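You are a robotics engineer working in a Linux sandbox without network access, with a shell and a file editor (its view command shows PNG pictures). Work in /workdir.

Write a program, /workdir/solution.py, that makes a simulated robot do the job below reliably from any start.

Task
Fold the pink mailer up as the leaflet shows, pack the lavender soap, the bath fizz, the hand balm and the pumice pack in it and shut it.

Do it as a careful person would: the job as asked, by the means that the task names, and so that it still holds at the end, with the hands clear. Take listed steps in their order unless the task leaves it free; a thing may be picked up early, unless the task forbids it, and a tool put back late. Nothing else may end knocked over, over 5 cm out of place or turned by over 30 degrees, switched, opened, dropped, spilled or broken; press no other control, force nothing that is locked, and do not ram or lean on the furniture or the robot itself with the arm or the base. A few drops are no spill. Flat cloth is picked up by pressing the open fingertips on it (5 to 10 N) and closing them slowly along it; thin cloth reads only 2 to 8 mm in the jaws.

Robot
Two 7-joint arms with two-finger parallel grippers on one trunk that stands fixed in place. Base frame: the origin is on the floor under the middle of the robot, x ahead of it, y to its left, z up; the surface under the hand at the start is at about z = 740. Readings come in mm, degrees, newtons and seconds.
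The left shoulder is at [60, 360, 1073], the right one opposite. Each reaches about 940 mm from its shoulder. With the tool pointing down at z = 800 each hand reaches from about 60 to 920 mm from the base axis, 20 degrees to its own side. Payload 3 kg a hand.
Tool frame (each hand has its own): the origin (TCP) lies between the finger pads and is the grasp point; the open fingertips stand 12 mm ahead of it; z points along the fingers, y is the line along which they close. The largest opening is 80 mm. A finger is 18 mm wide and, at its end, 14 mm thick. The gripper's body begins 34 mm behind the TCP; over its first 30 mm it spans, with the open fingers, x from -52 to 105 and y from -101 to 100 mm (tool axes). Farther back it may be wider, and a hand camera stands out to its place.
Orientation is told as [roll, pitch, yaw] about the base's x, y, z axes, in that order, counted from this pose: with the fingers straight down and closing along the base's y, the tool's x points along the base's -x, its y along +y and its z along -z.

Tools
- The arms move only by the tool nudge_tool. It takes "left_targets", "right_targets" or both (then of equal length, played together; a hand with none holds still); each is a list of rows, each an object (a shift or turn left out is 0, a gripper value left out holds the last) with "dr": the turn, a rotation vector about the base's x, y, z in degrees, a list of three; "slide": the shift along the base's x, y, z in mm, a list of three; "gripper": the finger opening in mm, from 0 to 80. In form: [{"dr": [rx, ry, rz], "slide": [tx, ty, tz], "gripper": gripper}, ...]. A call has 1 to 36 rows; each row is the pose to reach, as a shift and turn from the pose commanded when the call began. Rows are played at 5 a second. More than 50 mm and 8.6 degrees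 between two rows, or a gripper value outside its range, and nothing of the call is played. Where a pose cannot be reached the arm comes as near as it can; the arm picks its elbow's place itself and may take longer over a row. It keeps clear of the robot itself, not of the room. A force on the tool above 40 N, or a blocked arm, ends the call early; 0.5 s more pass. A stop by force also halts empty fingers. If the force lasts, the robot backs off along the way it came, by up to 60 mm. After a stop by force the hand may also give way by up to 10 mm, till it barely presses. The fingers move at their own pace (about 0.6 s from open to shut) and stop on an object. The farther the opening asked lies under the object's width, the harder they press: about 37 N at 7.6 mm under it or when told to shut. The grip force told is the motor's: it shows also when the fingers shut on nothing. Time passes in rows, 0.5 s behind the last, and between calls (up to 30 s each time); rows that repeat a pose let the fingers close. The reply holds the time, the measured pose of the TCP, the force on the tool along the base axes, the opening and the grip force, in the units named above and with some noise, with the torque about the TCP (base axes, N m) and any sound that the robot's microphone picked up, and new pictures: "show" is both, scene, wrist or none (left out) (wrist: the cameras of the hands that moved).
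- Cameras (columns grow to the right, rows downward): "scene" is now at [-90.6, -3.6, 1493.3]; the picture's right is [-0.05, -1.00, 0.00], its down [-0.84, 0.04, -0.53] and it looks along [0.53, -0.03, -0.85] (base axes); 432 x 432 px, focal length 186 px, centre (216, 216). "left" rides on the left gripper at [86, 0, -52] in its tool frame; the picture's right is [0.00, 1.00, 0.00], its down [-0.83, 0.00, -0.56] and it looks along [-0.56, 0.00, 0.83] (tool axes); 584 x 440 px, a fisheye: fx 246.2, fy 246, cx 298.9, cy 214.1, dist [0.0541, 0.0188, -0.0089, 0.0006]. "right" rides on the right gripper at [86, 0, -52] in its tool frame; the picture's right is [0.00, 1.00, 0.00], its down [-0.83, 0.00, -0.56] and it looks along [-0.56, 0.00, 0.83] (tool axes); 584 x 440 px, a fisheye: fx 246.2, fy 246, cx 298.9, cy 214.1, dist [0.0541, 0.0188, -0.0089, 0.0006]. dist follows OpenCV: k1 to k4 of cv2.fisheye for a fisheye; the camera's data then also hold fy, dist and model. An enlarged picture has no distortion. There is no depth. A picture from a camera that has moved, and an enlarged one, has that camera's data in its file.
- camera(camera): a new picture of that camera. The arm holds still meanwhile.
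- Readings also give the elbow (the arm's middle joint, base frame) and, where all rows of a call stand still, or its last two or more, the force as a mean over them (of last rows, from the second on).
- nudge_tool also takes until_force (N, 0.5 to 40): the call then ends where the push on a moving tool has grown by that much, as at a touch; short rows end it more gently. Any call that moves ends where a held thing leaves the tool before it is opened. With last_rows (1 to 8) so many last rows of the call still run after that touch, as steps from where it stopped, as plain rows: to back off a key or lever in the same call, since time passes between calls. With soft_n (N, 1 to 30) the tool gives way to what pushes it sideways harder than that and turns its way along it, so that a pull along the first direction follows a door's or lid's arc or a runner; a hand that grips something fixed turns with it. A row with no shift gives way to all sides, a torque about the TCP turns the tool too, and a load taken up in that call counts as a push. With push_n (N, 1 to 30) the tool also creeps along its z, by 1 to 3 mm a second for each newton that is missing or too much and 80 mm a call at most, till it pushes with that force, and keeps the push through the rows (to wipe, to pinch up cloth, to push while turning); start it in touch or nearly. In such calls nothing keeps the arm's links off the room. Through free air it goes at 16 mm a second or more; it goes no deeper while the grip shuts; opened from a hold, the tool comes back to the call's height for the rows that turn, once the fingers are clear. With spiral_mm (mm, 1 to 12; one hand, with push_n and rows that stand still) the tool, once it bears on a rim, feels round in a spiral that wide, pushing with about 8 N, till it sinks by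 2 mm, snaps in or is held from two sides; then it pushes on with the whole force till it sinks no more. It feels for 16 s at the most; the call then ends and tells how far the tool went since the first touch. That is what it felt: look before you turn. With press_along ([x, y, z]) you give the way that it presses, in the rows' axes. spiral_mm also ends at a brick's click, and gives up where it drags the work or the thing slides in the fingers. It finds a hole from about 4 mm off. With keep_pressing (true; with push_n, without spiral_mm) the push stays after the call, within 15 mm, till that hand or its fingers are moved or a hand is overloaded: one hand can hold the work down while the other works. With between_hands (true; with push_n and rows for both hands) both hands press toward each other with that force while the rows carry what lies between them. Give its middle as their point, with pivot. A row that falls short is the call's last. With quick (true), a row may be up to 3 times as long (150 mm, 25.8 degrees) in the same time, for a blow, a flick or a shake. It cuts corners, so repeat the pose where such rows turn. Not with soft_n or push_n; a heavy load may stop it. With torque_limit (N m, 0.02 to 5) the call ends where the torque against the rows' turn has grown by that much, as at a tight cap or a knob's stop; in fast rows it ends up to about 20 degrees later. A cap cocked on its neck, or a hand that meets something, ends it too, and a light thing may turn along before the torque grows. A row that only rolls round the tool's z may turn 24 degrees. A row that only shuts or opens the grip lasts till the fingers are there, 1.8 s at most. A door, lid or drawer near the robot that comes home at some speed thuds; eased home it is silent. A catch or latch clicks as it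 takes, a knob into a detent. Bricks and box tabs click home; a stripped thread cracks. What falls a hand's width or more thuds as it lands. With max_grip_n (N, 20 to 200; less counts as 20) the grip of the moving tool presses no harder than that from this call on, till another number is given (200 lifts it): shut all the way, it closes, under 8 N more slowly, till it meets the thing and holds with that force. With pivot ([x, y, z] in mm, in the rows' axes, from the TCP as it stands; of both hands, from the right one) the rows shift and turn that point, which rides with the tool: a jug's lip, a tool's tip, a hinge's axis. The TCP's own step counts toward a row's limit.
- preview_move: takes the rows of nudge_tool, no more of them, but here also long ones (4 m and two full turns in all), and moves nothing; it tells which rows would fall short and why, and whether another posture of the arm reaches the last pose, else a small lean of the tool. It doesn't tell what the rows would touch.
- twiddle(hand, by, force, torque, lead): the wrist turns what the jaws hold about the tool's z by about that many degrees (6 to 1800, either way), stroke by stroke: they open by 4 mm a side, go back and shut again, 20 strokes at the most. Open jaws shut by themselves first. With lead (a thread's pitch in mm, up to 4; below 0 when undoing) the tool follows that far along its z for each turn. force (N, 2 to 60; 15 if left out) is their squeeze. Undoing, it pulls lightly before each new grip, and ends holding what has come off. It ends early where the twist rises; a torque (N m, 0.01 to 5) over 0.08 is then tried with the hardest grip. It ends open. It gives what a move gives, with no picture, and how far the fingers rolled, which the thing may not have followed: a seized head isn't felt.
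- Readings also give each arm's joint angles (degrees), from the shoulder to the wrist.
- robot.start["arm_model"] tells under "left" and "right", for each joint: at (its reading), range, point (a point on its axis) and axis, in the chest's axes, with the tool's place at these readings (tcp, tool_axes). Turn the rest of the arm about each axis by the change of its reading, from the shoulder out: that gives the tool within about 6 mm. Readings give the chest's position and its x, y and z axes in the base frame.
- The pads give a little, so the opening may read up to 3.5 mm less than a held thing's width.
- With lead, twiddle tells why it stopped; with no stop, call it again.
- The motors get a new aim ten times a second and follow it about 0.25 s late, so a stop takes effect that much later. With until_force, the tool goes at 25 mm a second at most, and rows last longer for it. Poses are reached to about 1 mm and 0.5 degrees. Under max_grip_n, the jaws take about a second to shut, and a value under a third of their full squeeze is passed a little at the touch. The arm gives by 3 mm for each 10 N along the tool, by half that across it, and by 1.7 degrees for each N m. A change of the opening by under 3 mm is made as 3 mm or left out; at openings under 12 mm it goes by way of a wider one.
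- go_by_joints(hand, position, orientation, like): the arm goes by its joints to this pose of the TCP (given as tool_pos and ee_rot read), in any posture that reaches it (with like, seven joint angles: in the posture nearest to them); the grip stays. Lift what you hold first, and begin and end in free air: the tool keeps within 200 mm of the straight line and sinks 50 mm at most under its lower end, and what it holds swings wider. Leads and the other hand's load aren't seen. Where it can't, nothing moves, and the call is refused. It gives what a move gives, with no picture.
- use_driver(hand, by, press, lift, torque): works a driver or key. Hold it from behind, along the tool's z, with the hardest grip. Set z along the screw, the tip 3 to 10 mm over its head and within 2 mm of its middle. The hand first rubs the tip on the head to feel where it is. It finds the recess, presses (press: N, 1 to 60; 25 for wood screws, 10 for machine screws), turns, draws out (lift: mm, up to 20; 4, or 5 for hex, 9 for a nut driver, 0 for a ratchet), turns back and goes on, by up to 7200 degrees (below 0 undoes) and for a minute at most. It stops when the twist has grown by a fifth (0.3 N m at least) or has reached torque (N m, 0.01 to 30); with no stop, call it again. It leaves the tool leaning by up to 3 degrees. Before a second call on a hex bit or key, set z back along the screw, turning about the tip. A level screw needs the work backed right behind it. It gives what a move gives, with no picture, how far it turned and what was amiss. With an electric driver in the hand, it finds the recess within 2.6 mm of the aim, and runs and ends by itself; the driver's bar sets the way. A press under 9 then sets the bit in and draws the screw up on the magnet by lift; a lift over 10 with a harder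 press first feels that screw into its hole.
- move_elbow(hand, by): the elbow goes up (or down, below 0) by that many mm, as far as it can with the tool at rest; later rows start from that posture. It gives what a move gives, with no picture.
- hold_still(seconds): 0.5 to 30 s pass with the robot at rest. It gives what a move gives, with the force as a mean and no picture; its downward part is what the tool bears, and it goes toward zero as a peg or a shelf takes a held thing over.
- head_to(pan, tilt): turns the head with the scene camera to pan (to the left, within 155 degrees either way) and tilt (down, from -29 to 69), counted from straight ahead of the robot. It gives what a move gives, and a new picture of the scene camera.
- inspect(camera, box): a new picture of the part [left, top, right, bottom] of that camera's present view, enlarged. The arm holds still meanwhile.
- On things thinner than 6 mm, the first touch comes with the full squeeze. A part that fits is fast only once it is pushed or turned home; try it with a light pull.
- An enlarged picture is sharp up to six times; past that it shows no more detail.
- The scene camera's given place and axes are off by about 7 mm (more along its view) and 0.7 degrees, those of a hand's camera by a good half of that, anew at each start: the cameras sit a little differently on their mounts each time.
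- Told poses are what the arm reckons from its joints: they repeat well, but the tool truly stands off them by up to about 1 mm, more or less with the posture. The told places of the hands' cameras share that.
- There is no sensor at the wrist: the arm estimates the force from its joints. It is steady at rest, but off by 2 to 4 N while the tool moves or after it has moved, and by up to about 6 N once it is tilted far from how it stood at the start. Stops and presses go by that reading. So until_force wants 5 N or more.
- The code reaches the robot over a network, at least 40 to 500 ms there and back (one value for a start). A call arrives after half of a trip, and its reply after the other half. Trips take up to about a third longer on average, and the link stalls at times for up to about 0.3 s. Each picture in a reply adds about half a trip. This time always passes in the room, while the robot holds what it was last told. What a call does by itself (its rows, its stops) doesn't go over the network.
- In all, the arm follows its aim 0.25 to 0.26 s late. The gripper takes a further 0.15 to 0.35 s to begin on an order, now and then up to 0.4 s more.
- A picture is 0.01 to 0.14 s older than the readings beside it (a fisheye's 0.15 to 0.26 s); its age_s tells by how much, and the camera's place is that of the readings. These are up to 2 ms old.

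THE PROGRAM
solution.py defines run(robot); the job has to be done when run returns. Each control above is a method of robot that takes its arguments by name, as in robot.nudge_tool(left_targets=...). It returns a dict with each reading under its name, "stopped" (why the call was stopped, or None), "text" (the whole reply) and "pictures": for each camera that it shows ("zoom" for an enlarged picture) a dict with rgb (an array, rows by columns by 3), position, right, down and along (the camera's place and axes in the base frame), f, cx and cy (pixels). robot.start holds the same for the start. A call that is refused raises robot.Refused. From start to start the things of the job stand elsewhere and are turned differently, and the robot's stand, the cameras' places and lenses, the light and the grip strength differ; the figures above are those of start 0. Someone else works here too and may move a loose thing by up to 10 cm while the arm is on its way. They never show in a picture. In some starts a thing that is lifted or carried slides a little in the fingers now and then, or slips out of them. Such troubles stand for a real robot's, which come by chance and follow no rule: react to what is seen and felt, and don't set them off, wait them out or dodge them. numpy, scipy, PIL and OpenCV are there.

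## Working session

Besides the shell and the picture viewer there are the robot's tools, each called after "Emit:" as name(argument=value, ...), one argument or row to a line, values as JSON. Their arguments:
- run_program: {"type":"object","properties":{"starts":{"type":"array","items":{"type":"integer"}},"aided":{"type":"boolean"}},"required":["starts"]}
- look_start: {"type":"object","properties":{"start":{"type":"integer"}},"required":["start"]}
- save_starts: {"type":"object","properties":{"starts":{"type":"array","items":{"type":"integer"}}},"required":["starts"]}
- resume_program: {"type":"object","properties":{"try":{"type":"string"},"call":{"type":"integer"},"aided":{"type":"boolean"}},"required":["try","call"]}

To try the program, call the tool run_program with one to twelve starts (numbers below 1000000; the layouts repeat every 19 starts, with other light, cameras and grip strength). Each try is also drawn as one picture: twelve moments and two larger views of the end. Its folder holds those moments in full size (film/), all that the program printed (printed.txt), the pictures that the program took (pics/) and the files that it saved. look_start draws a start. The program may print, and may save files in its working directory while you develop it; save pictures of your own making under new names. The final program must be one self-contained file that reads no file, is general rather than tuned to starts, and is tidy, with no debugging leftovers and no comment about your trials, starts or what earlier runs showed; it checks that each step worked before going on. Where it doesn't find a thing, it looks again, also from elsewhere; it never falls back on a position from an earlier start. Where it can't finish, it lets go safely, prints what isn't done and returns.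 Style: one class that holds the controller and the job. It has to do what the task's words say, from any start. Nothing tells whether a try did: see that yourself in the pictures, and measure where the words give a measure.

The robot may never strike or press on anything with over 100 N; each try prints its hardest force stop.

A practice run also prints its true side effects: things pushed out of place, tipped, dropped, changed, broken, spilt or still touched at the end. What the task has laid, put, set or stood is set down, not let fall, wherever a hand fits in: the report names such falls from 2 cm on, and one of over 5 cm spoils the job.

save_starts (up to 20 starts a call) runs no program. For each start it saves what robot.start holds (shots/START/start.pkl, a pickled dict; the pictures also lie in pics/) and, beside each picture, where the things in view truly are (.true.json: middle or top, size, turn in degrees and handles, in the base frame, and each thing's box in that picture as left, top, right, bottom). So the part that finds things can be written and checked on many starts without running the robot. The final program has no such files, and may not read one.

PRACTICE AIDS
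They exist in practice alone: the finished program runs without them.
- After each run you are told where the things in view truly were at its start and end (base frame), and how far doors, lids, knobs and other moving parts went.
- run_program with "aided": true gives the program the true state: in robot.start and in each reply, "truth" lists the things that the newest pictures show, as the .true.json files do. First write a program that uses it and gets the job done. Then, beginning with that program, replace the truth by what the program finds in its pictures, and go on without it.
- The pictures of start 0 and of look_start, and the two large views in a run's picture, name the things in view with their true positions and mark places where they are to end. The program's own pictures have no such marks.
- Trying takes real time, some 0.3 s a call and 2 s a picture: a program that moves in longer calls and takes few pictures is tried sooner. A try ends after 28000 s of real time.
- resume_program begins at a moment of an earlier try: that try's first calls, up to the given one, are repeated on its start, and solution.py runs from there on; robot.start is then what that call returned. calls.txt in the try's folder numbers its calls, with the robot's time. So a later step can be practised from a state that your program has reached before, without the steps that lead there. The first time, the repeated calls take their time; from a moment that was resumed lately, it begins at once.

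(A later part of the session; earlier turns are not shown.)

Emit:
run_program(
  starts=[100,101,102,103,104,105,106,107,108,109,110,111],
)

```text
start 100: the program ran to its end; ended at 548 s after 336 calls; force stops 0; side effects: none; picture: runs/090_start100/film.png
truly, at the start (base frame, mm): pink mailer middle [631.0, 36.0, 741.0], turned 66.0 degrees; lavender soap middle [552.0, 272.0, 749.0], turned -159.0 degrees; pink mailer inside top [627.0, 38.0, 743.0], turned 66.0 degrees; bath fizz middle [444.0, 354.0, 749.0], turned -60.0 degrees; hand balm middle [511.0, -295.0, 749.0], turned 135.0 degrees; pumice pack middle [424.0, -102.0, 749.0], turned 116.0 degrees; pink mailer left inner wall middle [552.0, -138.0, 741.0], turned to -0.0 degrees (shut 90.0, open 0.0); pink mailer left wall top middle [565.0, -109.0, 741.0], turned to -0.0 degrees (shut 90.0, open 0.0); pink mailer left outer wall middle [579.0, -80.0, 741.0], turned to -0.0 degrees (shut 90.0, open 0.0); pink mailer right back ear middle [607.0, 176.0, 741.0], turned to 0.0 degrees (shut 90.0, open 0.0); pink mailer right inner wall middle [710.0, 211.0, 741.0], turned to -0.0 degrees (shut 90.0, open 0.0); pink mailer right wall top middle [697.0, 182.0, 741.0], turned to -0.0 degrees (shut 90.0, open 0.0); pink mailer left front ear middle [655.0, -103.0, 741.0], turned to -0.0 degrees (shut 90.0, open 0.0); pink mailer right lid wing middle [530.0, 201.0, 741.0], turned to 0.0 degrees (shut 90.0, open 0.0); pink mailer right outer wall middle [684.0, 152.0, 741.0], turned to -0.0 degrees (shut 90.0, open 0.0); pink mailer left back ear middle [511.0, -38.0, 741.0], turned to 0.0 degrees (shut 90.0, open 0.0)
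truly, at the end (base frame, mm): pink mailer middle [478.0, 5.0, 741.0], turned -90.0 degrees; pink mailer left wall top middle [478.0, 100.0, 800.0], turned to 90.3 degrees (shut 90.0, open 0.0); pink mailer right wall top middle [477.0, -90.0, 800.0], turned to 90.2 degrees (shut 90.0, open 0.0); pink mailer left outer wall middle [478.0, 104.0, 771.0], turned to 89.5 degrees (shut 90.0, open 0.0); pink mailer left inner wall middle [478.0, 96.0, 771.0], turned to 89.0 degrees (shut 90.0, open 0.0); pink mailer left lid wing middle [479.0, 89.0, 776.0], turned to 98.9 degrees (shut 90.0, open 0.0); pink mailer right outer wall middle [477.0, -93.0, 771.0], turned to 89.5 degrees (shut 90.0, open 0.0); pink mailer right front ear middle [448.0, -90.0, 769.0], turned to 89.4 degrees (shut 90.0, open 0.0); pink mailer right inner wall middle [477.0, -86.0, 771.0], turned to 89.1 degrees (shut 90.0, open 0.0); pink mailer right lid wing middle [478.0, -77.0, 777.0], turned to 103.3 degrees (shut 90.0, open 0.0); pink mailer lid middle [478.0, 5.0, 797.0], turned to 91.5 degrees (shut 90.0, open 0.0); pink mailer front wall middle [426.0, 5.0, 770.0], turned to 89.3 degrees (shut 90.0, open 0.0); pink mailer tuck flap middle [429.0, 5.0, 769.0], turned to 88.1 degrees (shut 90.0, open 0.0); pink mailer back wall middle [529.0, 5.0, 771.0], turned to 91.2 degrees (shut 90.0, open 0.0)
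truly, parts that move: pink mailer left inner wall turns from 90 (shut) to 0 (open) degrees: -0 at the start, -0 to 109.3 on the way, 89 at the end; pink mailer left wall top turns from 90 (shut) to 0 (open) degrees: -0 at the start, -0 to 99.2 on the way, 90.3 at the end; pink mailer left outer wall turns from 90 (shut) to 0 (open) degrees: -0 at the start, -0 to 90.4 on the way, 89.5 at the end; pink mailer right back ear turns from 90 (shut) to 0 (open) degrees: 0 at the start, -11.2 to 151.6 on the way, 89.5 at the end; pink mailer right inner wall turns from 90 (shut) to 0 (open) degrees: -0 at the start, -0 to 109.8 on the way, 89.1 at the end; pink mailer right wall top turns from 90 (shut) to 0 (open) degrees: -0 at the start, -0 to 98.9 on the way, 90.2 at the end; pink mailer left front ear turns from 90 (shut) to 0 (open) degrees: -0 at the start, -27.5 to 162.8 on the way, 89.4 at the end; pink mailer right lid wing turns from 90 (shut) to 0 (open) degrees: 0 at the start, 0 to 172 on the way, 103.3 at the end
Could not pack the pumice pack: the pumice pack is not between the fingers
The mailer is folded, packed and shut.

start 101: the program ran to its end; ended at 570 s after 340 calls; force stops 0; side effects: none; picture: runs/090_start101/film.png
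truly, at the start (base frame, mm): pink mailer middle [506.0, 132.0, 741.0], turned 100.0 degrees; lavender soap middle [560.0, 363.0, 749.0], turned -62.0 degrees; pink mailer inside top [502.0, 131.0, 743.0], turned 100.0 degrees; bath fizz middle [647.0, 332.0, 749.0], turned -91.0 degrees; hand balm middle [467.0, -217.0, 749.0], turned -176.0 degrees; pumice pack middle [583.0, -283.0, 749.0], turned 5.0 degrees; pink mailer right front ear middle [564.0, 261.0, 741.0], turned to -0.0 degrees (shut 90.0, open 0.0); pink mailer right inner wall middle [473.0, 320.0, 741.0], turned to -0.0 degrees (shut 90.0, open 0.0); pink mailer right wall top middle [479.0, 289.0, 741.0], turned to -0.0 degrees (shut 90.0, open 0.0); pink mailer right outer wall middle [484.0, 257.0, 741.0], turned to -0.0 degrees (shut 90.0, open 0.0); pink mailer left inner wall middle [539.0, -57.0, 741.0], turned to -0.0 degrees (shut 90.0, open 0.0); pink mailer right back ear middle [408.0, 234.0, 741.0], turned to 0.0 degrees (shut 90.0, open 0.0); pink mailer left front ear middle [604.0, 30.0, 741.0], turned to -0.0 degrees (shut 90.0, open 0.0); pink mailer front wall middle [585.0, 145.0, 741.0], turned to 0.0 degrees (shut 90.0, open 0.0); pink mailer left wall top middle [534.0, -26.0, 741.0], turned to -0.0 degrees (shut 90.0, open 0.0); mailer leaflet middle [873.0, 81.0, 873.0], turned -99.0 degrees
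truly, at the end (base frame, mm): pink mailer middle [482.0, 3.0, 741.0], turned -91.0 degrees; pink mailer left wall top middle [483.0, 98.0, 800.0], turned to 90.1 degrees (shut 90.0, open 0.0); pink mailer right wall top middle [481.0, -93.0, 800.0], turned to 90.0 degrees (shut 90.0, open 0.0); pink mailer left outer wall middle [483.0, 101.0, 771.0], turned to 89.5 degrees (shut 90.0, open 0.0); pink mailer right outer wall middle [481.0, -96.0, 771.0], turned to 89.5 degrees (shut 90.0, open 0.0); pink mailer right front ear middle [451.0, -92.0, 769.0], turned to 89.4 degrees (shut 90.0, open 0.0); pink mailer left inner wall middle [483.0, 94.0, 771.0], turned to 89.2 degrees (shut 90.0, open 0.0); pink mailer left lid wing middle [484.0, 87.0, 776.0], turned to 97.1 degrees (shut 90.0, open 0.0); pink mailer right inner wall middle [481.0, -89.0, 771.0], turned to 89.3 degrees (shut 90.0, open 0.0); pink mailer right lid wing middle [482.0, -80.0, 777.0], turned to 103.3 degrees (shut 90.0, open 0.0); pink mailer lid middle [482.0, 2.0, 797.0], turned to 91.5 degrees (shut 90.0, open 0.0); pink mailer front wall middle [430.0, 3.0, 770.0], turned to 89.2 degrees (shut 90.0, open 0.0); pink mailer tuck flap middle [433.0, 3.0, 769.0], turned to 88.1 degrees (shut 90.0, open 0.0); pink mailer back wall middle [533.0, 2.0, 771.0], turned to 91.2 degrees (shut 90.0, open 0.0)
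truly, parts that move: pink mailer right front ear turns from 90 (shut) to 0 (open) degrees: -0 at the start, -27.8 to 163.7 on the way, 89.4 at the end; pink mailer right inner wall turns from 90 (shut) to 0 (open) degrees: -0 at the start, -0 to 110.1 on the way, 89.3 at the end; pink mailer right wall top turns from 90 (shut) to 0 (open) degrees: -0 at the start, -0 to 99.2 on the way, 90 at the end; pink mailer right outer wall turns from 90 (shut) to 0 (open) degrees: -0 at the start, -0 to 90.5 on the way, 89.5 at the end; pink mailer left inner wall turns from 90 (shut) to 0 (open) degrees: -0 at the start, -0 to 110 on the way, 89.2 at the end; pink mailer right back ear turns from 90 (shut) to 0 (open) degrees: 0 at the start, -8.7 to 147 on the way, 89.5 at the end; pink mailer left front ear turns from 90 (shut) to 0 (open) degrees: -0 at the start, -27.8 to 164.3 on the way, 89.4 at the end; pink mailer front wall turns from 90 (shut) to 0 (open) degrees: 0 at the start, 0 to 148.3 on the way, 89.2 at the end
Could not pack the bath fizz: stopped in row 11 (left hand): the held thing left the tool; the commanded pose is now the measured one
The mailer is folded, packed and shut.

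start 102: the program ran to its end; ended at 637 s after 345 calls; force stops 0; side effects: none; picture: runs/090_start102/film.png
truly, at the start (base frame, mm): pink mailer middle [641.0, 56.0, 741.0], turned 116.0 degrees; lavender soap middle [417.0, 389.0, 749.0], turned 127.0 degrees; pink mailer inside top [637.0, 54.0, 743.0], turned 116.0 degrees; bath fizz middle [515.0, 353.0, 749.0], turned -28.0 degrees; hand balm middle [515.0, -260.0, 749.0], turned 18.0 degrees; pumice pack middle [787.0, -199.0, 749.0], turned -26.0 degrees; pink mailer right inner wall middle [557.0, 228.0, 741.0], turned to -0.0 degrees (shut 90.0, open 0.0); pink mailer left lid wing middle [544.0, -111.0, 741.0], turned to 0.0 degrees (shut 90.0, open 0.0); pink mailer right wall top middle [571.0, 200.0, 741.0], turned to -0.0 degrees (shut 90.0, open 0.0); pink mailer right outer wall middle [585.0, 170.0, 741.0], turned to -0.0 degrees (shut 90.0, open 0.0); pink mailer left back ear middle [621.0, -84.0, 741.0], turned to 0.0 degrees (shut 90.0, open 0.0); pink mailer right front ear middle [661.0, 196.0, 741.0], turned to -0.0 degrees (shut 90.0, open 0.0); pink mailer right back ear middle [518.0, 127.0, 741.0], turned to 0.0 degrees (shut 90.0, open 0.0); pink mailer lid middle [497.0, -14.0, 741.0], turned to -0.0 degrees (shut 90.0, open 0.0); pink mailer tuck flap middle [430.0, -47.0, 741.0], turned to -0.0 degrees (shut 90.0, open 0.0); pink mailer back wall middle [568.0, 21.0, 741.0], turned to -0.0 degrees (shut 90.0, open 0.0)
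truly, at the end (base frame, mm): pink mailer middle [477.0, 6.0, 741.0], turned -90.0 degrees; pink mailer left wall top middle [477.0, 102.0, 800.0], turned to 90.2 degrees (shut 90.0, open 0.0); pink mailer right wall top middle [477.0, -89.0, 799.0], turned to 90.7 degrees (shut 90.0, open 0.0); pink mailer left outer wall middle [477.0, 105.0, 771.0], turned to 89.5 degrees (shut 90.0, open 0.0); pink mailer left inner wall middle [477.0, 98.0, 771.0], turned to 89.1 degrees (shut 90.0, open 0.0); pink mailer left lid wing middle [478.0, 90.0, 776.0], turned to 98.2 degrees (shut 90.0, open 0.0); pink mailer right outer wall middle [477.0, -92.0, 771.0], turned to 89.5 degrees (shut 90.0, open 0.0); pink mailer right front ear middle [448.0, -89.0, 769.0], turned to 89.4 degrees (shut 90.0, open 0.0); pink mailer right inner wall middle [477.0, -85.0, 771.0], turned to 88.6 degrees (shut 90.0, open 0.0); pink mailer right lid wing middle [478.0, -76.0, 777.0], turned to 103.3 degrees (shut 90.0, open 0.0); pink mailer lid middle [477.0, 6.0, 797.0], turned to 91.5 degrees (shut 90.0, open 0.0); pink mailer front wall middle [425.0, 6.0, 770.0], turned to 89.3 degrees (shut 90.0, open 0.0); pink mailer tuck flap middle [428.0, 6.0, 769.0], turned to 88.1 degrees (shut 90.0, open 0.0); pink mailer back wall middle [528.0, 6.0, 771.0], turned to 91.2 degrees (shut 90.0, open 0.0)
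truly, parts that move: pink mailer right inner wall turns from 90 (shut) to 0 (open) degrees: -0 at the start, -0 to 110.2 on the way, 88.6 at the end; pink mailer left lid wing turns from 90 (shut) to 0 (open) degrees: 0 at the start, -0.2 to 172 on the way, 98.2 at the end; pink mailer right wall top turns from 90 (shut) to 0 (open) degrees: -0 at the start, -0 to 99.2 on the way, 90.7 at the end; pink mailer right outer wall turns from 90 (shut) to 0 (open) degrees: -0 at the start, -0 to 90.4 on the way, 89.5 at the end; pink mailer left back ear turns from 90 (shut) to 0 (open) degrees: 0 at the start, -9.7 to 152.2 on the way, 89.5 at the end; pink mailer right front ear turns from 90 (shut) to 0 (open) degrees: -0 at the start, -27.8 to 163.1 on the way, 89.4 at the end; pink mailer right back ear turns from 90 (shut) to 0 (open) degrees: 0 at the start, -0.9 to 146 on the way, 89.5 at the end; pink mailer lid turns from 90 (shut) to 0 (open) degrees: -0 at the start, -25 to 91.5 on the way, 91.5 at the end
Could not put the gifts aside: the bath fizz is not between the fingers
The mailer is folded, packed and shut.

start 103: the program ran to its end; ended at 519 s after 333 calls; force stops 1, the hardest at 40 N; side effects: none; picture: runs/090_start103/film.png
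truly, at the start (base frame, mm): pink mailer middle [509.0, 28.0, 741.0], turned -34.0 degrees; lavender soap middle [390.0, 298.0, 749.0], turned -178.0 degrees; pink mailer inside top [512.0, 32.0, 743.0], turned -34.0 degrees; bath fizz middle [521.0, 315.0, 749.0], turned -41.0 degrees; hand balm middle [631.0, -325.0, 749.0], turned 176.0 degrees; pumice pack middle [399.0, -323.0, 749.0], turned 9.0 degrees; pink mailer tuck flap middle [640.0, 223.0, 741.0], turned to -0.0 degrees (shut 90.0, open 0.0); pink mailer left lid wing middle [508.0, 221.0, 741.0], turned to 0.0 degrees (shut 90.0, open 0.0); pink mailer lid middle [598.0, 161.0, 741.0], turned to -0.0 degrees (shut 90.0, open 0.0); pink mailer left back ear middle [456.0, 159.0, 741.0], turned to 0.0 degrees (shut 90.0, open 0.0); pink mailer back wall middle [554.0, 95.0, 741.0], turned to -0.0 degrees (shut 90.0, open 0.0); pink mailer right lid wing middle [688.0, 101.0, 741.0], turned to 0.0 degrees (shut 90.0, open 0.0); pink mailer right front ear middle [563.0, -103.0, 741.0], turned to -0.0 degrees (shut 90.0, open 0.0); pink mailer right inner wall middle [668.0, -78.0, 741.0], turned to -0.0 degrees (shut 90.0, open 0.0); pink mailer right wall top middle [642.0, -61.0, 741.0], turned to -0.0 degrees (shut 90.0, open 0.0); pink mailer left outer wall middle [403.0, 99.0, 741.0], turned to -0.0 degrees (shut 90.0, open 0.0)
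truly, at the end (base frame, mm): pink mailer middle [478.0, 5.0, 741.0], turned -90.0 degrees; pink mailer left wall top middle [478.0, 100.0, 800.0], turned to 90.4 degrees (shut 90.0, open 0.0); pink mailer right wall top middle [479.0, -90.0, 800.0], turned to 90.0 degrees (shut 90.0, open 0.0); pink mailer left outer wall middle [478.0, 104.0, 771.0], turned to 89.5 degrees (shut 90.0, open 0.0); pink mailer left inner wall middle [478.0, 97.0, 771.0], turned to 88.9 degrees (shut 90.0, open 0.0); pink mailer left lid wing middle [479.0, 90.0, 776.0], turned to 96.9 degrees (shut 90.0, open 0.0); pink mailer right outer wall middle [479.0, -93.0, 771.0], turned to 89.5 degrees (shut 90.0, open 0.0); pink mailer right front ear middle [450.0, -90.0, 769.0], turned to 89.4 degrees (shut 90.0, open 0.0); pink mailer right inner wall middle [479.0, -86.0, 771.0], turned to 89.2 degrees (shut 90.0, open 0.0); pink mailer right lid wing middle [480.0, -77.0, 777.0], turned to 103.3 degrees (shut 90.0, open 0.0); pink mailer lid middle [479.0, 5.0, 797.0], turned to 91.5 degrees (shut 90.0, open 0.0); pink mailer front wall middle [426.0, 5.0, 770.0], turned to 89.2 degrees (shut 90.0, open 0.0); pink mailer tuck flap middle [429.0, 5.0, 769.0], turned to 88.1 degrees (shut 90.0, open 0.0); pink mailer back wall middle [529.0, 5.0, 771.0], turned to 91.2 degrees (shut 90.0, open 0.0)
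truly, parts that move: pink mailer tuck flap turns from 90 (shut) to 0 (open) degrees: -0 at the start, -0 to 114.3 on the way, 88.1 at the end; pink mailer left lid wing turns from 90 (shut) to 0 (open) degrees: 0 at the start, -0.7 to 169.7 on the way, 96.9 at the end; pink mailer lid turns from 90 (shut) to 0 (open) degrees: -0 at the start, -26.7 to 91.5 on the way, 91.5 at the end; pink mailer left back ear turns from 90 (shut) to 0 (open) degrees: 0 at the start, -0.7 to 145.9 on the way, 89.4 at the end; pink mailer back wall turns from 90 (shut) to 0 (open) degrees: -0 at the start, -0 to 140.6 on the way, 91.2 at the end; pink mailer right lid wing turns from 90 (shut) to 0 (open) degrees: 0 at the start, 0 to 172 on the way, 103.3 at the end; pink mailer right front ear turns from 90 (shut) to 0 (open) degrees: -0 at the start, -29.8 to 164.4 on the way, 89.4 at the end; pink mailer right inner wall turns from 90 (shut) to 0 (open) degrees: -0 at the start, -0 to 107.1 on the way, 89.2 at the end
Could not pack the bath fizz: the bath fizz is not between the fingers
The mailer is folded, packed and shut.

start 104: the program ran to its end; ended at 624 s after 356 calls; force stops 0; side effects: none; picture: runs/090_start104/film.png
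truly, at the start (base frame, mm): pink mailer middle [453.0, 72.0, 741.0], turned -116.0 degrees; lavender soap middle [398.0, 348.0, 749.0], turned 56.0 degrees; pink mailer inside top [456.0, 71.0, 743.0], turned -116.0 degrees; bath fizz middle [505.0, 395.0, 749.0], turned 9.0 degrees; hand balm middle [417.0, -242.0, 749.0], turned -168.0 degrees; pumice pack middle [494.0, -249.0, 749.0], turned 83.0 degrees; pink mailer right lid wing middle [550.0, -94.0, 741.0], turned to 0.0 degrees (shut 90.0, open 0.0); pink mailer right back ear middle [473.0, -68.0, 741.0], turned to 0.0 degrees (shut 90.0, open 0.0); pink mailer right wall top middle [384.0, -72.0, 741.0], turned to -0.0 degrees (shut 90.0, open 0.0); pink mailer right outer wall middle [398.0, -43.0, 741.0], turned to -0.0 degrees (shut 90.0, open 0.0); pink mailer right inner wall middle [370.0, -100.0, 741.0], turned to -0.0 degrees (shut 90.0, open 0.0); pink mailer lid middle [596.0, 4.0, 741.0], turned to -0.0 degrees (shut 90.0, open 0.0); pink mailer back wall middle [525.0, 38.0, 741.0], turned to -0.0 degrees (shut 90.0, open 0.0); pink mailer left front ear middle [432.0, 212.0, 741.0], turned to -0.0 degrees (shut 90.0, open 0.0); pink mailer tuck flap middle [664.0, -29.0, 741.0], turned to -0.0 degrees (shut 90.0, open 0.0); pink mailer left inner wall middle [535.0, 245.0, 741.0], turned to -0.0 degrees (shut 90.0, open 0.0)
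truly, at the end (base frame, mm): pink mailer middle [470.0, 1.0, 741.0], turned -90.0 degrees; pink mailer left wall top middle [470.0, 96.0, 800.0], turned to 89.9 degrees (shut 90.0, open 0.0); pink mailer right wall top middle [471.0, -94.0, 800.0], turned to 90.1 degrees (shut 90.0, open 0.0); pink mailer left outer wall middle [470.0, 99.0, 771.0], turned to 89.5 degrees (shut 90.0, open 0.0); pink mailer right outer wall middle [471.0, -98.0, 771.0], turned to 89.5 degrees (shut 90.0, open 0.0); pink mailer left inner wall middle [470.0, 92.0, 771.0], turned to 89.4 degrees (shut 90.0, open 0.0); pink mailer left lid wing middle [471.0, 85.0, 776.0], turned to 97.7 degrees (shut 90.0, open 0.0); pink mailer right inner wall middle [471.0, -91.0, 771.0], turned to 89.2 degrees (shut 90.0, open 0.0); pink mailer right lid wing middle [472.0, -81.0, 777.0], turned to 103.3 degrees (shut 90.0, open 0.0); pink mailer lid middle [471.0, 1.0, 797.0], turned to 91.5 degrees (shut 90.0, open 0.0); pink mailer front wall middle [418.0, 0.0, 770.0], turned to 89.3 degrees (shut 90.0, open 0.0); pink mailer tuck flap middle [421.0, 0.0, 769.0], turned to 88.1 degrees (shut 90.0, open 0.0); pink mailer back wall middle [521.0, 1.0, 771.0], turned to 91.2 degrees (shut 90.0, open 0.0)
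truly, parts that move: pink mailer right lid wing turns from 90 (shut) to 0 (open) degrees: 0 at the start, -1.2 to 172 on the way, 103.3 at the end; pink mailer right back ear turns from 90 (shut) to 0 (open) degrees: 0 at the start, -0.9 to 145 on the way, 89.5 at the end; pink mailer right wall top turns from 90 (shut) to 0 (open) degrees: -0 at the start, -0 to 99.2 on the way, 90.1 at the end; pink mailer right outer wall turns from 90 (shut) to 0 (open) degrees: -0 at the start, -0 to 90.4 on the way, 89.5 at the end; pink mailer right inner wall turns from 90 (shut) to 0 (open) degrees: -0 at the start, -0 to 109 on the way, 89.2 at the end; pink mailer lid turns from 90 (shut) to 0 (open) degrees: -0 at the start, -23.8 to 91.5 on the way, 91.5 at the end; pink mailer back wall turns from 90 (shut) to 0 (open) degrees: -0 at the start, -0 to 138.1 on the way, 91.2 at the end; pink mailer left front ear turns from 90 (shut) to 0 (open) degrees: -0 at the start, -35.4 to 165.7 on the way, 89.4 at the end
Could not put the gifts aside: the pumice pack is not between the fingers
Could not fold up the second side: the side is not between the fingers
The mailer is folded, packed and shut.

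start 105: the program ran to its end; ended at 605 s after 328 calls; force stops 0; side effects: none; picture: runs/090_start105/film.png
truly, at the start (base frame, mm): pink mailer middle [343.0, -81.0, 741.0], turned -103.0 degrees; lavender soap middle [294.0, 126.0, 749.0], turned 62.0 degrees; pink mailer inside top [347.0, -82.0, 743.0], turned -103.0 degrees; bath fizz middle [459.0, 368.0, 749.0], turned 99.0 degrees; hand balm middle [460.0, -460.0, 749.0], turned -175.0 degrees; pumice pack middle [515.0, -324.0, 749.0], turned 74.0 degrees; pink mailer left inner wall middle [387.0, 105.0, 741.0], turned to -0.0 degrees (shut 90.0, open 0.0); pink mailer left back ear middle [447.0, 15.0, 741.0], turned to 0.0 degrees (shut 90.0, open 0.0); pink mailer left wall top middle [380.0, 74.0, 741.0], turned to -0.0 degrees (shut 90.0, open 0.0); pink mailer left lid wing middle [523.0, -13.0, 741.0], turned to 0.0 degrees (shut 90.0, open 0.0); pink mailer right lid wing middle [473.0, -224.0, 741.0], turned to 0.0 degrees (shut 90.0, open 0.0); pink mailer left outer wall middle [372.0, 43.0, 741.0], turned to -0.0 degrees (shut 90.0, open 0.0); pink mailer right back ear middle [393.0, -214.0, 741.0], turned to 0.0 degrees (shut 90.0, open 0.0); pink mailer tuck flap middle [571.0, -136.0, 741.0], turned to -0.0 degrees (shut 90.0, open 0.0); pink mailer lid middle [498.0, -118.0, 741.0], turned to -0.0 degrees (shut 90.0, open 0.0); pink mailer left front ear middle [293.0, 51.0, 741.0], turned to -0.0 degrees (shut 90.0, open 0.0)
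truly, at the end (base frame, mm): pink mailer middle [452.0, -8.0, 741.0], turned -92.0 degrees; pink mailer right wall top middle [448.0, -103.0, 800.0], turned to 89.8 degrees (shut 90.0, open 0.0); pink mailer left wall top middle [455.0, 88.0, 800.0], turned to 90.3 degrees (shut 90.0, open 0.0); pink mailer right outer wall middle [448.0, -106.0, 771.0], turned to 89.5 degrees (shut 90.0, open 0.0); pink mailer right front ear middle [419.0, -102.0, 769.0], turned to 89.4 degrees (shut 90.0, open 0.0); pink mailer right inner wall middle [448.0, -99.0, 771.0], turned to 89.5 degrees (shut 90.0, open 0.0); pink mailer right lid wing middle [450.0, -90.0, 777.0], turned to 103.3 degrees (shut 90.0, open 0.0); pink mailer left outer wall middle [456.0, 91.0, 771.0], turned to 89.5 degrees (shut 90.0, open 0.0); pink mailer left inner wall middle [455.0, 84.0, 771.0], turned to 89.0 degrees (shut 90.0, open 0.0); pink mailer left lid wing middle [456.0, 76.0, 776.0], turned to 97.8 degrees (shut 90.0, open 0.0); pink mailer lid middle [452.0, -8.0, 797.0], turned to 91.5 degrees (shut 90.0, open 0.0); pink mailer front wall middle [400.0, -6.0, 770.0], turned to 89.2 degrees (shut 90.0, open 0.0); pink mailer tuck flap middle [403.0, -6.0, 769.0], turned to 88.0 degrees (shut 90.0, open 0.0); pink mailer back wall middle [503.0, -10.0, 771.0], turned to 91.2 degrees (shut 90.0, open 0.0)
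truly, parts that move: pink mailer left inner wall turns from 90 (shut) to 0 (open) degrees: -0 at the start, -0 to 110.3 on the way, 89 at the end; pink mailer left back ear turns from 90 (shut) to 0 (open) degrees: 0 at the start, -10.9 to 151.8 on the way, 89.5 at the end; pink mailer left wall top turns from 90 (shut) to 0 (open) degrees: -0 at the start, -0 to 99 on the way, 90.3 at the end; pink mailer left lid wing turns from 90 (shut) to 0 (open) degrees: 0 at the start, -0.1 to 170.4 on the way, 97.8 at the end; pink mailer right lid wing turns from 90 (shut) to 0 (open) degrees: 0 at the start, -0.9 to 172 on the way, 103.3 at the end; pink mailer left outer wall turns from 90 (shut) to 0 (open) degrees: -0 at the start, -0 to 90.5 on the way, 89.5 at the end; pink mailer right back ear turns from 90 (shut) to 0 (open) degrees: 0 at the start, -0.7 to 145.5 on the way, 89.4 at the end; pink mailer tuck flap turns from 90 (shut) to 0 (open) degrees: -0 at the start, -0 to 110.3 on the way, 88 at the end
Could not pack the bath fizz: the bath fizz is not between the fingers
The mailer is folded, packed and shut.

start 106: the program ran to its end; ended at 602 s after 313 calls; force stops 0; side effects: none; picture: runs/090_start106/film.png
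truly, at the start (base frame, mm): pink mailer middle [482.0, -4.0, 741.0], turned -88.0 degrees; lavender soap middle [384.0, 219.0, 749.0], turned 143.0 degrees; pink mailer inside top [486.0, -4.0, 743.0], turned -88.0 degrees; bath fizz middle [403.0, 371.0, 749.0], turned -88.0 degrees; hand balm middle [430.0, -338.0, 749.0], turned -157.0 degrees; pumice pack middle [571.0, -418.0, 749.0], turned -167.0 degrees; pink mailer left back ear middle [558.0, 116.0, 741.0], turned to 0.0 degrees (shut 90.0, open 0.0); pink mailer left inner wall middle [476.0, 187.0, 741.0], turned to -0.0 degrees (shut 90.0, open 0.0); pink mailer right inner wall middle [488.0, -195.0, 741.0], turned to -0.0 degrees (shut 90.0, open 0.0); pink mailer left wall top middle [477.0, 156.0, 741.0], turned to -0.0 degrees (shut 90.0, open 0.0); pink mailer left outer wall middle [478.0, 123.0, 741.0], turned to -0.0 degrees (shut 90.0, open 0.0); pink mailer right wall top middle [487.0, -164.0, 741.0], turned to -0.0 degrees (shut 90.0, open 0.0); pink mailer left lid wing middle [639.0, 109.0, 741.0], turned to 0.0 degrees (shut 90.0, open 0.0); pink mailer right outer wall middle [486.0, -132.0, 741.0], turned to -0.0 degrees (shut 90.0, open 0.0); pink mailer right back ear middle [565.0, -119.0, 741.0], turned to 0.0 degrees (shut 90.0, open 0.0); pink mailer right lid wing middle [645.0, -107.0, 741.0], turned to 0.0 degrees (shut 90.0, open 0.0)
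truly, at the end (base frame, mm): pink mailer middle [486.0, 6.0, 741.0], turned -92.0 degrees; pink mailer left wall top middle [488.0, 101.0, 799.0], turned to 90.6 degrees (shut 90.0, open 0.0); pink mailer right wall top middle [483.0, -89.0, 800.0], turned to 90.0 degrees (shut 90.0, open 0.0); pink mailer left outer wall middle [488.0, 104.0, 771.0], turned to 89.5 degrees (shut 90.0, open 0.0); pink mailer left inner wall middle [488.0, 97.0, 771.0], turned to 88.6 degrees (shut 90.0, open 0.0); pink mailer left lid wing middle [489.0, 90.0, 776.0], turned to 97.3 degrees (shut 90.0, open 0.0); pink mailer right outer wall middle [483.0, -93.0, 771.0], turned to 89.5 degrees (shut 90.0, open 0.0); pink mailer right inner wall middle [483.0, -85.0, 771.0], turned to 89.3 degrees (shut 90.0, open 0.0); pink mailer right lid wing middle [485.0, -76.0, 777.0], turned to 103.3 degrees (shut 90.0, open 0.0); pink mailer lid middle [486.0, 6.0, 797.0], turned to 91.5 degrees (shut 90.0, open 0.0); pink mailer front wall middle [434.0, 7.0, 770.0], turned to 89.3 degrees (shut 90.0, open 0.0); pink mailer tuck flap middle [437.0, 7.0, 769.0], turned to 88.0 degrees (shut 90.0, open 0.0); pink mailer back wall middle [537.0, 4.0, 771.0], turned to 91.2 degrees (shut 90.0, open 0.0)
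truly, parts that move: pink mailer left back ear turns from 90 (shut) to 0 (open) degrees: 0 at the start, -0.8 to 142.5 on the way, 89.4 at the end; pink mailer left inner wall turns from 90 (shut) to 0 (open) degrees: -0 at the start, -0 to 110.8 on the way, 88.6 at the end; pink mailer right inner wall turns from 90 (shut) to 0 (open) degrees: -0 at the start, -0 to 104.3 on the way, 89.3 at the end; pink mailer left wall top turns from 90 (shut) to 0 (open) degrees: -0 at the start, -0 to 99.1 on the way, 90.6 at the end; pink mailer left outer wall turns from 90 (shut) to 0 (open) degrees: -0 at the start, -0 to 90.4 on the way, 89.5 at the end; pink mailer right wall top turns from 90 (shut) to 0 (open) degrees: -0 at the start, -0 to 99 on the way, 90 at the end; pink mailer left lid wing turns from 90 (shut) to 0 (open) degrees: 0 at the start, -1 to 170 on the way, 97.3 at the end; pink mailer right outer wall turns from 90 (shut) to 0 (open) degrees: -0 at the start, -0 to 90.4 on the way, 89.5 at the end
The mailer is folded, packed and shut.

start 107: the program ran to its end; ended at 593 s after 305 calls; force stops 0; side effects: none; picture: runs/090_start107/film.png
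truly, at the start (base frame, mm): pink mailer middle [493.0, -82.0, 741.0], turned 107.0 degrees; lavender soap middle [500.0, 249.0, 749.0], turned -88.0 degrees; pink mailer inside top [489.0, -83.0, 743.0], turned 107.0 degrees; bath fizz middle [478.0, 389.0, 749.0], turned -168.0 degrees; hand balm middle [440.0, -358.0, 749.0], turned -151.0 degrees; pumice pack middle [497.0, -429.0, 749.0], turned -175.0 degrees; pink mailer left inner wall middle [549.0, -265.0, 741.0], turned to -0.0 degrees (shut 90.0, open 0.0); pink mailer left wall top middle [540.0, -235.0, 741.0], turned to -0.0 degrees (shut 90.0, open 0.0); pink mailer left outer wall middle [530.0, -204.0, 741.0], turned to -0.0 degrees (shut 90.0, open 0.0); pink mailer left front ear middle [603.0, -171.0, 741.0], turned to -0.0 degrees (shut 90.0, open 0.0); pink mailer left back ear middle [452.0, -217.0, 741.0], turned to 0.0 degrees (shut 90.0, open 0.0); pink mailer left lid wing middle [372.0, -232.0, 741.0], turned to 0.0 degrees (shut 90.0, open 0.0); pink mailer front wall middle [569.0, -58.0, 741.0], turned to 0.0 degrees (shut 90.0, open 0.0); pink mailer right front ear middle [534.0, 54.0, 741.0], turned to -0.0 degrees (shut 90.0, open 0.0); pink mailer back wall middle [416.0, -106.0, 741.0], turned to -0.0 degrees (shut 90.0, open 0.0); pink mailer right inner wall middle [437.0, 101.0, 741.0], turned to 0.0 degrees (shut 90.0, open 0.0)
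truly, at the end (base frame, mm): pink mailer middle [470.0, 5.0, 741.0], turned -89.0 degrees; pink mailer left wall top middle [468.0, 100.0, 800.0], turned to 89.8 degrees (shut 90.0, open 0.0); pink mailer right wall top middle [472.0, -90.0, 800.0], turned to 90.3 degrees (shut 90.0, open 0.0); pink mailer left outer wall middle [468.0, 104.0, 771.0], turned to 89.5 degrees (shut 90.0, open 0.0); pink mailer left inner wall middle [468.0, 97.0, 771.0], turned to 89.5 degrees (shut 90.0, open 0.0); pink mailer left lid wing middle [469.0, 89.0, 776.0], turned to 98.6 degrees (shut 90.0, open 0.0); pink mailer right outer wall middle [473.0, -93.0, 771.0], turned to 89.5 degrees (shut 90.0, open 0.0); pink mailer right inner wall middle [472.0, -86.0, 771.0], turned to 89.0 degrees (shut 90.0, open 0.0); pink mailer right lid wing middle [473.0, -77.0, 777.0], turned to 103.3 degrees (shut 90.0, open 0.0); pink mailer lid middle [471.0, 5.0, 797.0], turned to 91.5 degrees (shut 90.0, open 0.0); pink mailer front wall middle [418.0, 4.0, 770.0], turned to 89.2 degrees (shut 90.0, open 0.0); pink mailer tuck flap middle [421.0, 4.0, 769.0], turned to 88.1 degrees (shut 90.0, open 0.0); pink mailer back wall middle [521.0, 6.0, 771.0], turned to 91.2 degrees (shut 90.0, open 0.0)
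truly, parts that move: pink mailer left inner wall turns from 90 (shut) to 0 (open) degrees: -0 at the start, -0 to 108.9 on the way, 89.5 at the end; pink mailer left wall top turns from 90 (shut) to 0 (open) degrees: -0 at the start, -0 to 99.2 on the way, 89.8 at the end; pink mailer left outer wall turns from 90 (shut) to 0 (open) degrees: -0 at the start, -0 to 90.5 on the way, 89.5 at the end; pink mailer left front ear turns from 90 (shut) to 0 (open) degrees: -0 at the start, -28.5 to 165.3 on the way, 89.4 at the end; pink mailer left back ear turns from 90 (shut) to 0 (open) degrees: 0 at the start, -14.1 to 151.7 on the way, 89.4 at the end; pink mailer left lid wing turns from 90 (shut) to 0 (open) degrees: 0 at the start, -0.5 to 171.2 on the way, 98.6 at the end; pink mailer front wall turns from 90 (shut) to 0 (open) degrees: 0 at the start, 0 to 148.5 on the way, 89.2 at the end; pink mailer right front ear turns from 90 (shut) to 0 (open) degrees: -0 at the start, -28.5 to 163.4 on the way, 89.4 at the end
The mailer is folded, packed and shut.

start 108: the program ran to its end; ended at 553 s after 342 calls; force stops 0; side effects: none; picture: runs/090_start108/film.png
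truly, at the start (base frame, mm): pink mailer middle [586.0, 15.0, 741.0], turned -122.0 degrees; lavender soap middle [518.0, 279.0, 749.0], turned -26.0 degrees; pink mailer inside top [589.0, 13.0, 743.0], turned -122.0 degrees; bath fizz middle [675.0, 408.0, 749.0], turned 59.0 degrees; hand balm middle [583.0, -277.0, 749.0], turned 21.0 degrees; pumice pack middle [576.0, -360.0, 749.0], turned 49.0 degrees; pink mailer left front ear middle [582.0, 157.0, 741.0], turned to -0.0 degrees (shut 90.0, open 0.0); pink mailer left inner wall middle [689.0, 176.0, 741.0], turned to -0.0 degrees (shut 90.0, open 0.0); pink mailer left wall top middle [672.0, 150.0, 741.0], turned to -0.0 degrees (shut 90.0, open 0.0); pink mailer left outer wall middle [654.0, 123.0, 741.0], turned to -0.0 degrees (shut 90.0, open 0.0); pink mailer right inner wall middle [483.0, -146.0, 741.0], turned to 0.0 degrees (shut 90.0, open 0.0); pink mailer right wall top middle [500.0, -120.0, 741.0], turned to -0.0 degrees (shut 90.0, open 0.0); pink mailer right outer wall middle [517.0, -93.0, 741.0], turned to -0.0 degrees (shut 90.0, open 0.0); pink mailer right back ear middle [590.0, -126.0, 741.0], turned to 0.0 degrees (shut 90.0, open 0.0); pink mailer right front ear middle [456.0, -42.0, 741.0], turned to -0.0 degrees (shut 90.0, open 0.0); pink mailer front wall middle [518.0, 58.0, 741.0], turned to 0.0 degrees (shut 90.0, open 0.0)
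truly, at the end (base frame, mm): pink mailer middle [541.0, 3.0, 741.0], turned -89.0 degrees; pink mailer left wall top middle [539.0, 98.0, 800.0], turned to 89.8 degrees (shut 90.0, open 0.0); pink mailer right wall top middle [543.0, -92.0, 800.0], turned to 90.3 degrees (shut 90.0, open 0.0); pink mailer left outer wall middle [539.0, 101.0, 771.0], turned to 89.5 degrees (shut 90.0, open 0.0); pink mailer right front ear middle [514.0, -93.0, 769.0], turned to 89.4 degrees (shut 90.0, open 0.0); pink mailer left inner wall middle [539.0, 94.0, 771.0], turned to 89.5 degrees (shut 90.0, open 0.0); pink mailer right outer wall middle [543.0, -96.0, 771.0], turned to 89.5 degrees (shut 90.0, open 0.0); pink mailer left lid wing middle [540.0, 87.0, 776.0], turned to 98.2 degrees (shut 90.0, open 0.0); pink mailer right inner wall middle [543.0, -88.0, 771.0], turned to 89.0 degrees (shut 90.0, open 0.0); pink mailer right lid wing middle [544.0, -79.0, 777.0], turned to 103.3 degrees (shut 90.0, open 0.0); pink mailer lid middle [541.0, 3.0, 797.0], turned to 91.5 degrees (shut 90.0, open 0.0); pink mailer front wall middle [489.0, 2.0, 770.0], turned to 89.2 degrees (shut 90.0, open 0.0); pink mailer tuck flap middle [492.0, 2.0, 769.0], turned to 88.0 degrees (shut 90.0, open 0.0); pink mailer back wall middle [592.0, 4.0, 771.0], turned to 91.2 degrees (shut 90.0, open 0.0)
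truly, parts that move: pink mailer left front ear turns from 90 (shut) to 0 (open) degrees: -0 at the start, -26.6 to 164.2 on the way, 89.4 at the end; pink mailer left inner wall turns from 90 (shut) to 0 (open) degrees: -0 at the start, -0 to 110.1 on the way, 89.5 at the end; pink mailer left wall top turns from 90 (shut) to 0 (open) degrees: -0 at the start, -0 to 98.7 on the way, 89.8 at the end; pink mailer left outer wall turns from 90 (shut) to 0 (open) degrees: -0 at the start, -0 to 90.5 on the way, 89.5 at the end; pink mailer right inner wall turns from 90 (shut) to 0 (open) degrees: 0 at the start, 0 to 110 on the way, 89 at the end; pink mailer right wall top turns from 90 (shut) to 0 (open) degrees: -0 at the start, -0 to 99.1 on the way, 90.3 at the end; pink mailer right outer wall turns from 90 (shut) to 0 (open) degrees: -0 at the start, -0 to 90.4 on the way, 89.5 at the end; pink mailer right back ear turns from 90 (shut) to 0 (open) degrees: 0 at the start, -1 to 147.5 on the way, 89.4 at the end
Could not put the gifts aside: stopped in row 5 (left hand): the held thing left the tool; the commanded pose is now the measured one
Could not pack the hand balm: stopped in row 4 (right hand): the held thing left the tool; the commanded pose is now the measured one
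The mailer is folded, packed and shut.

start 109: the program ran to its end; ended at 644 s after 351 calls; force stops 1, the hardest at 40 N; side effects: none; picture: runs/090_start109/film.png
truly, at the start (base frame, mm): pink mailer middle [576.0, -143.0, 741.0], turned 59.0 degrees; lavender soap middle [444.0, 363.0, 749.0], turned -24.0 degrees; pink mailer inside top [573.0, -141.0, 743.0], turned 59.0 degrees; bath fizz middle [522.0, 152.0, 749.0], turned 16.0 degrees; hand balm middle [381.0, -276.0, 749.0], turned -27.0 degrees; pumice pack middle [515.0, -481.0, 749.0], turned 13.0 degrees; pink mailer left wall top middle [493.0, -279.0, 741.0], turned to -0.0 degrees (shut 90.0, open 0.0); pink mailer left inner wall middle [477.0, -306.0, 741.0], turned to -0.0 degrees (shut 90.0, open 0.0); pink mailer left outer wall middle [510.0, -251.0, 741.0], turned to -0.0 degrees (shut 90.0, open 0.0); pink mailer left back ear middle [448.0, -202.0, 741.0], turned to 0.0 degrees (shut 90.0, open 0.0); pink mailer left front ear middle [583.0, -284.0, 741.0], turned to -0.0 degrees (shut 90.0, open 0.0); pink mailer right inner wall middle [676.0, 21.0, 741.0], turned to -0.0 degrees (shut 90.0, open 0.0); pink mailer left lid wing middle [384.0, -152.0, 741.0], turned to 0.0 degrees (shut 90.0, open 0.0); pink mailer right lid wing middle [496.0, 33.0, 741.0], turned to 0.0 degrees (shut 90.0, open 0.0); pink mailer right back ear middle [570.0, -1.0, 741.0], turned to 0.0 degrees (shut 90.0, open 0.0); pink mailer right wall top middle [660.0, -6.0, 741.0], turned to -0.0 degrees (shut 90.0, open 0.0)
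truly, at the end (base frame, mm): pink mailer middle [485.0, 5.0, 741.0], turned -91.0 degrees; pink mailer left wall top middle [487.0, 101.0, 800.0], turned to 90.3 degrees (shut 90.0, open 0.0); pink mailer right wall top middle [483.0, -90.0, 800.0], turned to 90.0 degrees (shut 90.0, open 0.0); pink mailer left outer wall middle [487.0, 104.0, 771.0], turned to 89.5 degrees (shut 90.0, open 0.0); pink mailer left inner wall middle [487.0, 97.0, 771.0], turned to 89.0 degrees (shut 90.0, open 0.0); pink mailer left lid wing middle [488.0, 89.0, 776.0], turned to 98.3 degrees (shut 90.0, open 0.0); pink mailer right outer wall middle [483.0, -93.0, 771.0], turned to 89.5 degrees (shut 90.0, open 0.0); pink mailer right inner wall middle [483.0, -86.0, 771.0], turned to 89.3 degrees (shut 90.0, open 0.0); pink mailer right lid wing middle [484.0, -77.0, 777.0], turned to 103.3 degrees (shut 90.0, open 0.0); pink mailer lid middle [486.0, 5.0, 797.0], turned to 91.5 degrees (shut 90.0, open 0.0); pink mailer front wall middle [433.0, 7.0, 770.0], turned to 89.2 degrees (shut 90.0, open 0.0); pink mailer tuck flap middle [436.0, 7.0, 769.0], turned to 88.1 degrees (shut 90.0, open 0.0); pink mailer back wall middle [536.0, 4.0, 771.0], turned to 91.2 degrees (shut 90.0, open 0.0)
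truly, parts that move: pink mailer left wall top turns from 90 (shut) to 0 (open) degrees: -0 at the start, -0 to 99.2 on the way, 90.3 at the end; pink mailer left inner wall turns from 90 (shut) to 0 (open) degrees: -0 at the start, -0 to 105.4 on the way, 89 at the end; pink mailer left outer wall turns from 90 (shut) to 0 (open) degrees: -0 at the start, -0 to 90.4 on the way, 89.5 at the end; pink mailer left back ear turns from 90 (shut) to 0 (open) degrees: 0 at the start, -0.5 to 147.3 on the way, 89.5 at the end; pink mailer left front ear turns from 90 (shut) to 0 (open) degrees: -0 at the start, -33.3 to 161.5 on the way, 89.4 at the end; pink mailer right inner wall turns from 90 (shut) to 0 (open) degrees: -0 at the start, -0 to 110.6 on the way, 89.3 at the end; pink mailer left lid wing turns from 90 (shut) to 0 (open) degrees: 0 at the start, -1.5 to 171.1 on the way, 98.3 at the end; pink mailer right lid wing turns from 90 (shut) to 0 (open) degrees: 0 at the start, 0 to 172 on the way, 103.3 at the end
Could not raise the front and back walls: stopped in row 6 (left hand): the force on the tool passed its limit at 40 N (the readings are from after the stop); the commanded pose is now the measured one
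Could not pack the pumice pack: the pumice pack is not between the fingers
The mailer is folded, packed and shut.

start 110: the program ran to its end; ended at 482 s after 283 calls; force stops 1, the hardest at 40 N; side effects: none; picture: runs/090_start110/film.png
truly, at the start (base frame, mm): pink mailer middle [414.0, 93.0, 741.0], turned 154.0 degrees; lavender soap middle [679.0, 302.0, 749.0], turned 72.0 degrees; pink mailer inside top [412.0, 90.0, 743.0], turned 154.0 degrees; bath fizz middle [484.0, 263.0, 749.0], turned 141.0 degrees; hand balm middle [589.0, -96.0, 749.0], turned 44.0 degrees; pumice pack middle [569.0, -265.0, 749.0], turned 128.0 degrees; pink mailer left lid wing middle [441.0, -98.0, 741.0], turned to 0.0 degrees (shut 90.0, open 0.0); pink mailer left back ear middle [485.0, -29.0, 741.0], turned to 0.0 degrees (shut 90.0, open 0.0); pink mailer left inner wall middle [586.0, 9.0, 741.0], turned to -0.0 degrees (shut 90.0, open 0.0); pink mailer left wall top middle [558.0, 23.0, 741.0], turned to -0.0 degrees (shut 90.0, open 0.0); pink mailer left outer wall middle [529.0, 37.0, 741.0], turned to -0.0 degrees (shut 90.0, open 0.0); pink mailer lid middle [344.0, -50.0, 741.0], turned to -0.0 degrees (shut 90.0, open 0.0); pink mailer tuck flap middle [311.0, -118.0, 741.0], turned to -0.0 degrees (shut 90.0, open 0.0); pink mailer back wall middle [379.0, 21.0, 741.0], turned to -0.0 degrees (shut 90.0, open 0.0); pink mailer front wall middle [449.0, 165.0, 741.0], turned to 0.0 degrees (shut 90.0, open 0.0); pink mailer right front ear middle [343.0, 216.0, 741.0], turned to -0.0 degrees (shut 90.0, open 0.0)
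truly, at the end (base frame, mm): pink mailer middle [455.0, -11.0, 758.0], turned 178.0 degrees; lavender soap middle [612.0, 470.0, 749.0], turned -180.0 degrees; pink mailer inside top [455.0, -16.0, 758.0], turned 178.0 degrees; bath fizz middle [518.0, 470.0, 749.0], turned -180.0 degrees; hand balm middle [615.0, -469.0, 749.0], turned 0.0 degrees; pumice pack middle [520.0, -469.0, 749.0], turned 180.0 degrees; pink mailer tuck flap middle [447.0, -243.0, 742.0], turned to 0.0 degrees (shut 90.0, open 0.0); pink mailer lid middle [450.0, -168.0, 742.0], turned to -0.4 degrees (shut 90.0, open 0.0); pink mailer right lid wing middle [342.0, -165.0, 742.0], turned to 0.1 degrees (shut 90.0, open 0.0); pink mailer left lid wing middle [558.0, -172.0, 742.0], turned to 0.0 degrees (shut 90.0, open 0.0); pink mailer front wall middle [457.0, 51.0, 800.0], turned to 42.5 degrees (shut 90.0, open 0.0); pink mailer right front ear middle [340.0, 55.0, 799.0], turned to -0.3 degrees (shut 90.0, open 0.0); pink mailer back wall middle [452.0, -89.0, 742.0], turned to 18.9 degrees (shut 90.0, open 0.0); pink mailer left front ear middle [574.0, 47.0, 799.0], turned to -0.2 degrees (shut 90.0, open 0.0); pink mailer right back ear middle [335.0, -84.0, 742.0], turned to 0.1 degrees (shut 90.0, open 0.0); pink mailer left back ear middle [570.0, -91.0, 742.0], turned to 0.0 degrees (shut 90.0, open 0.0)
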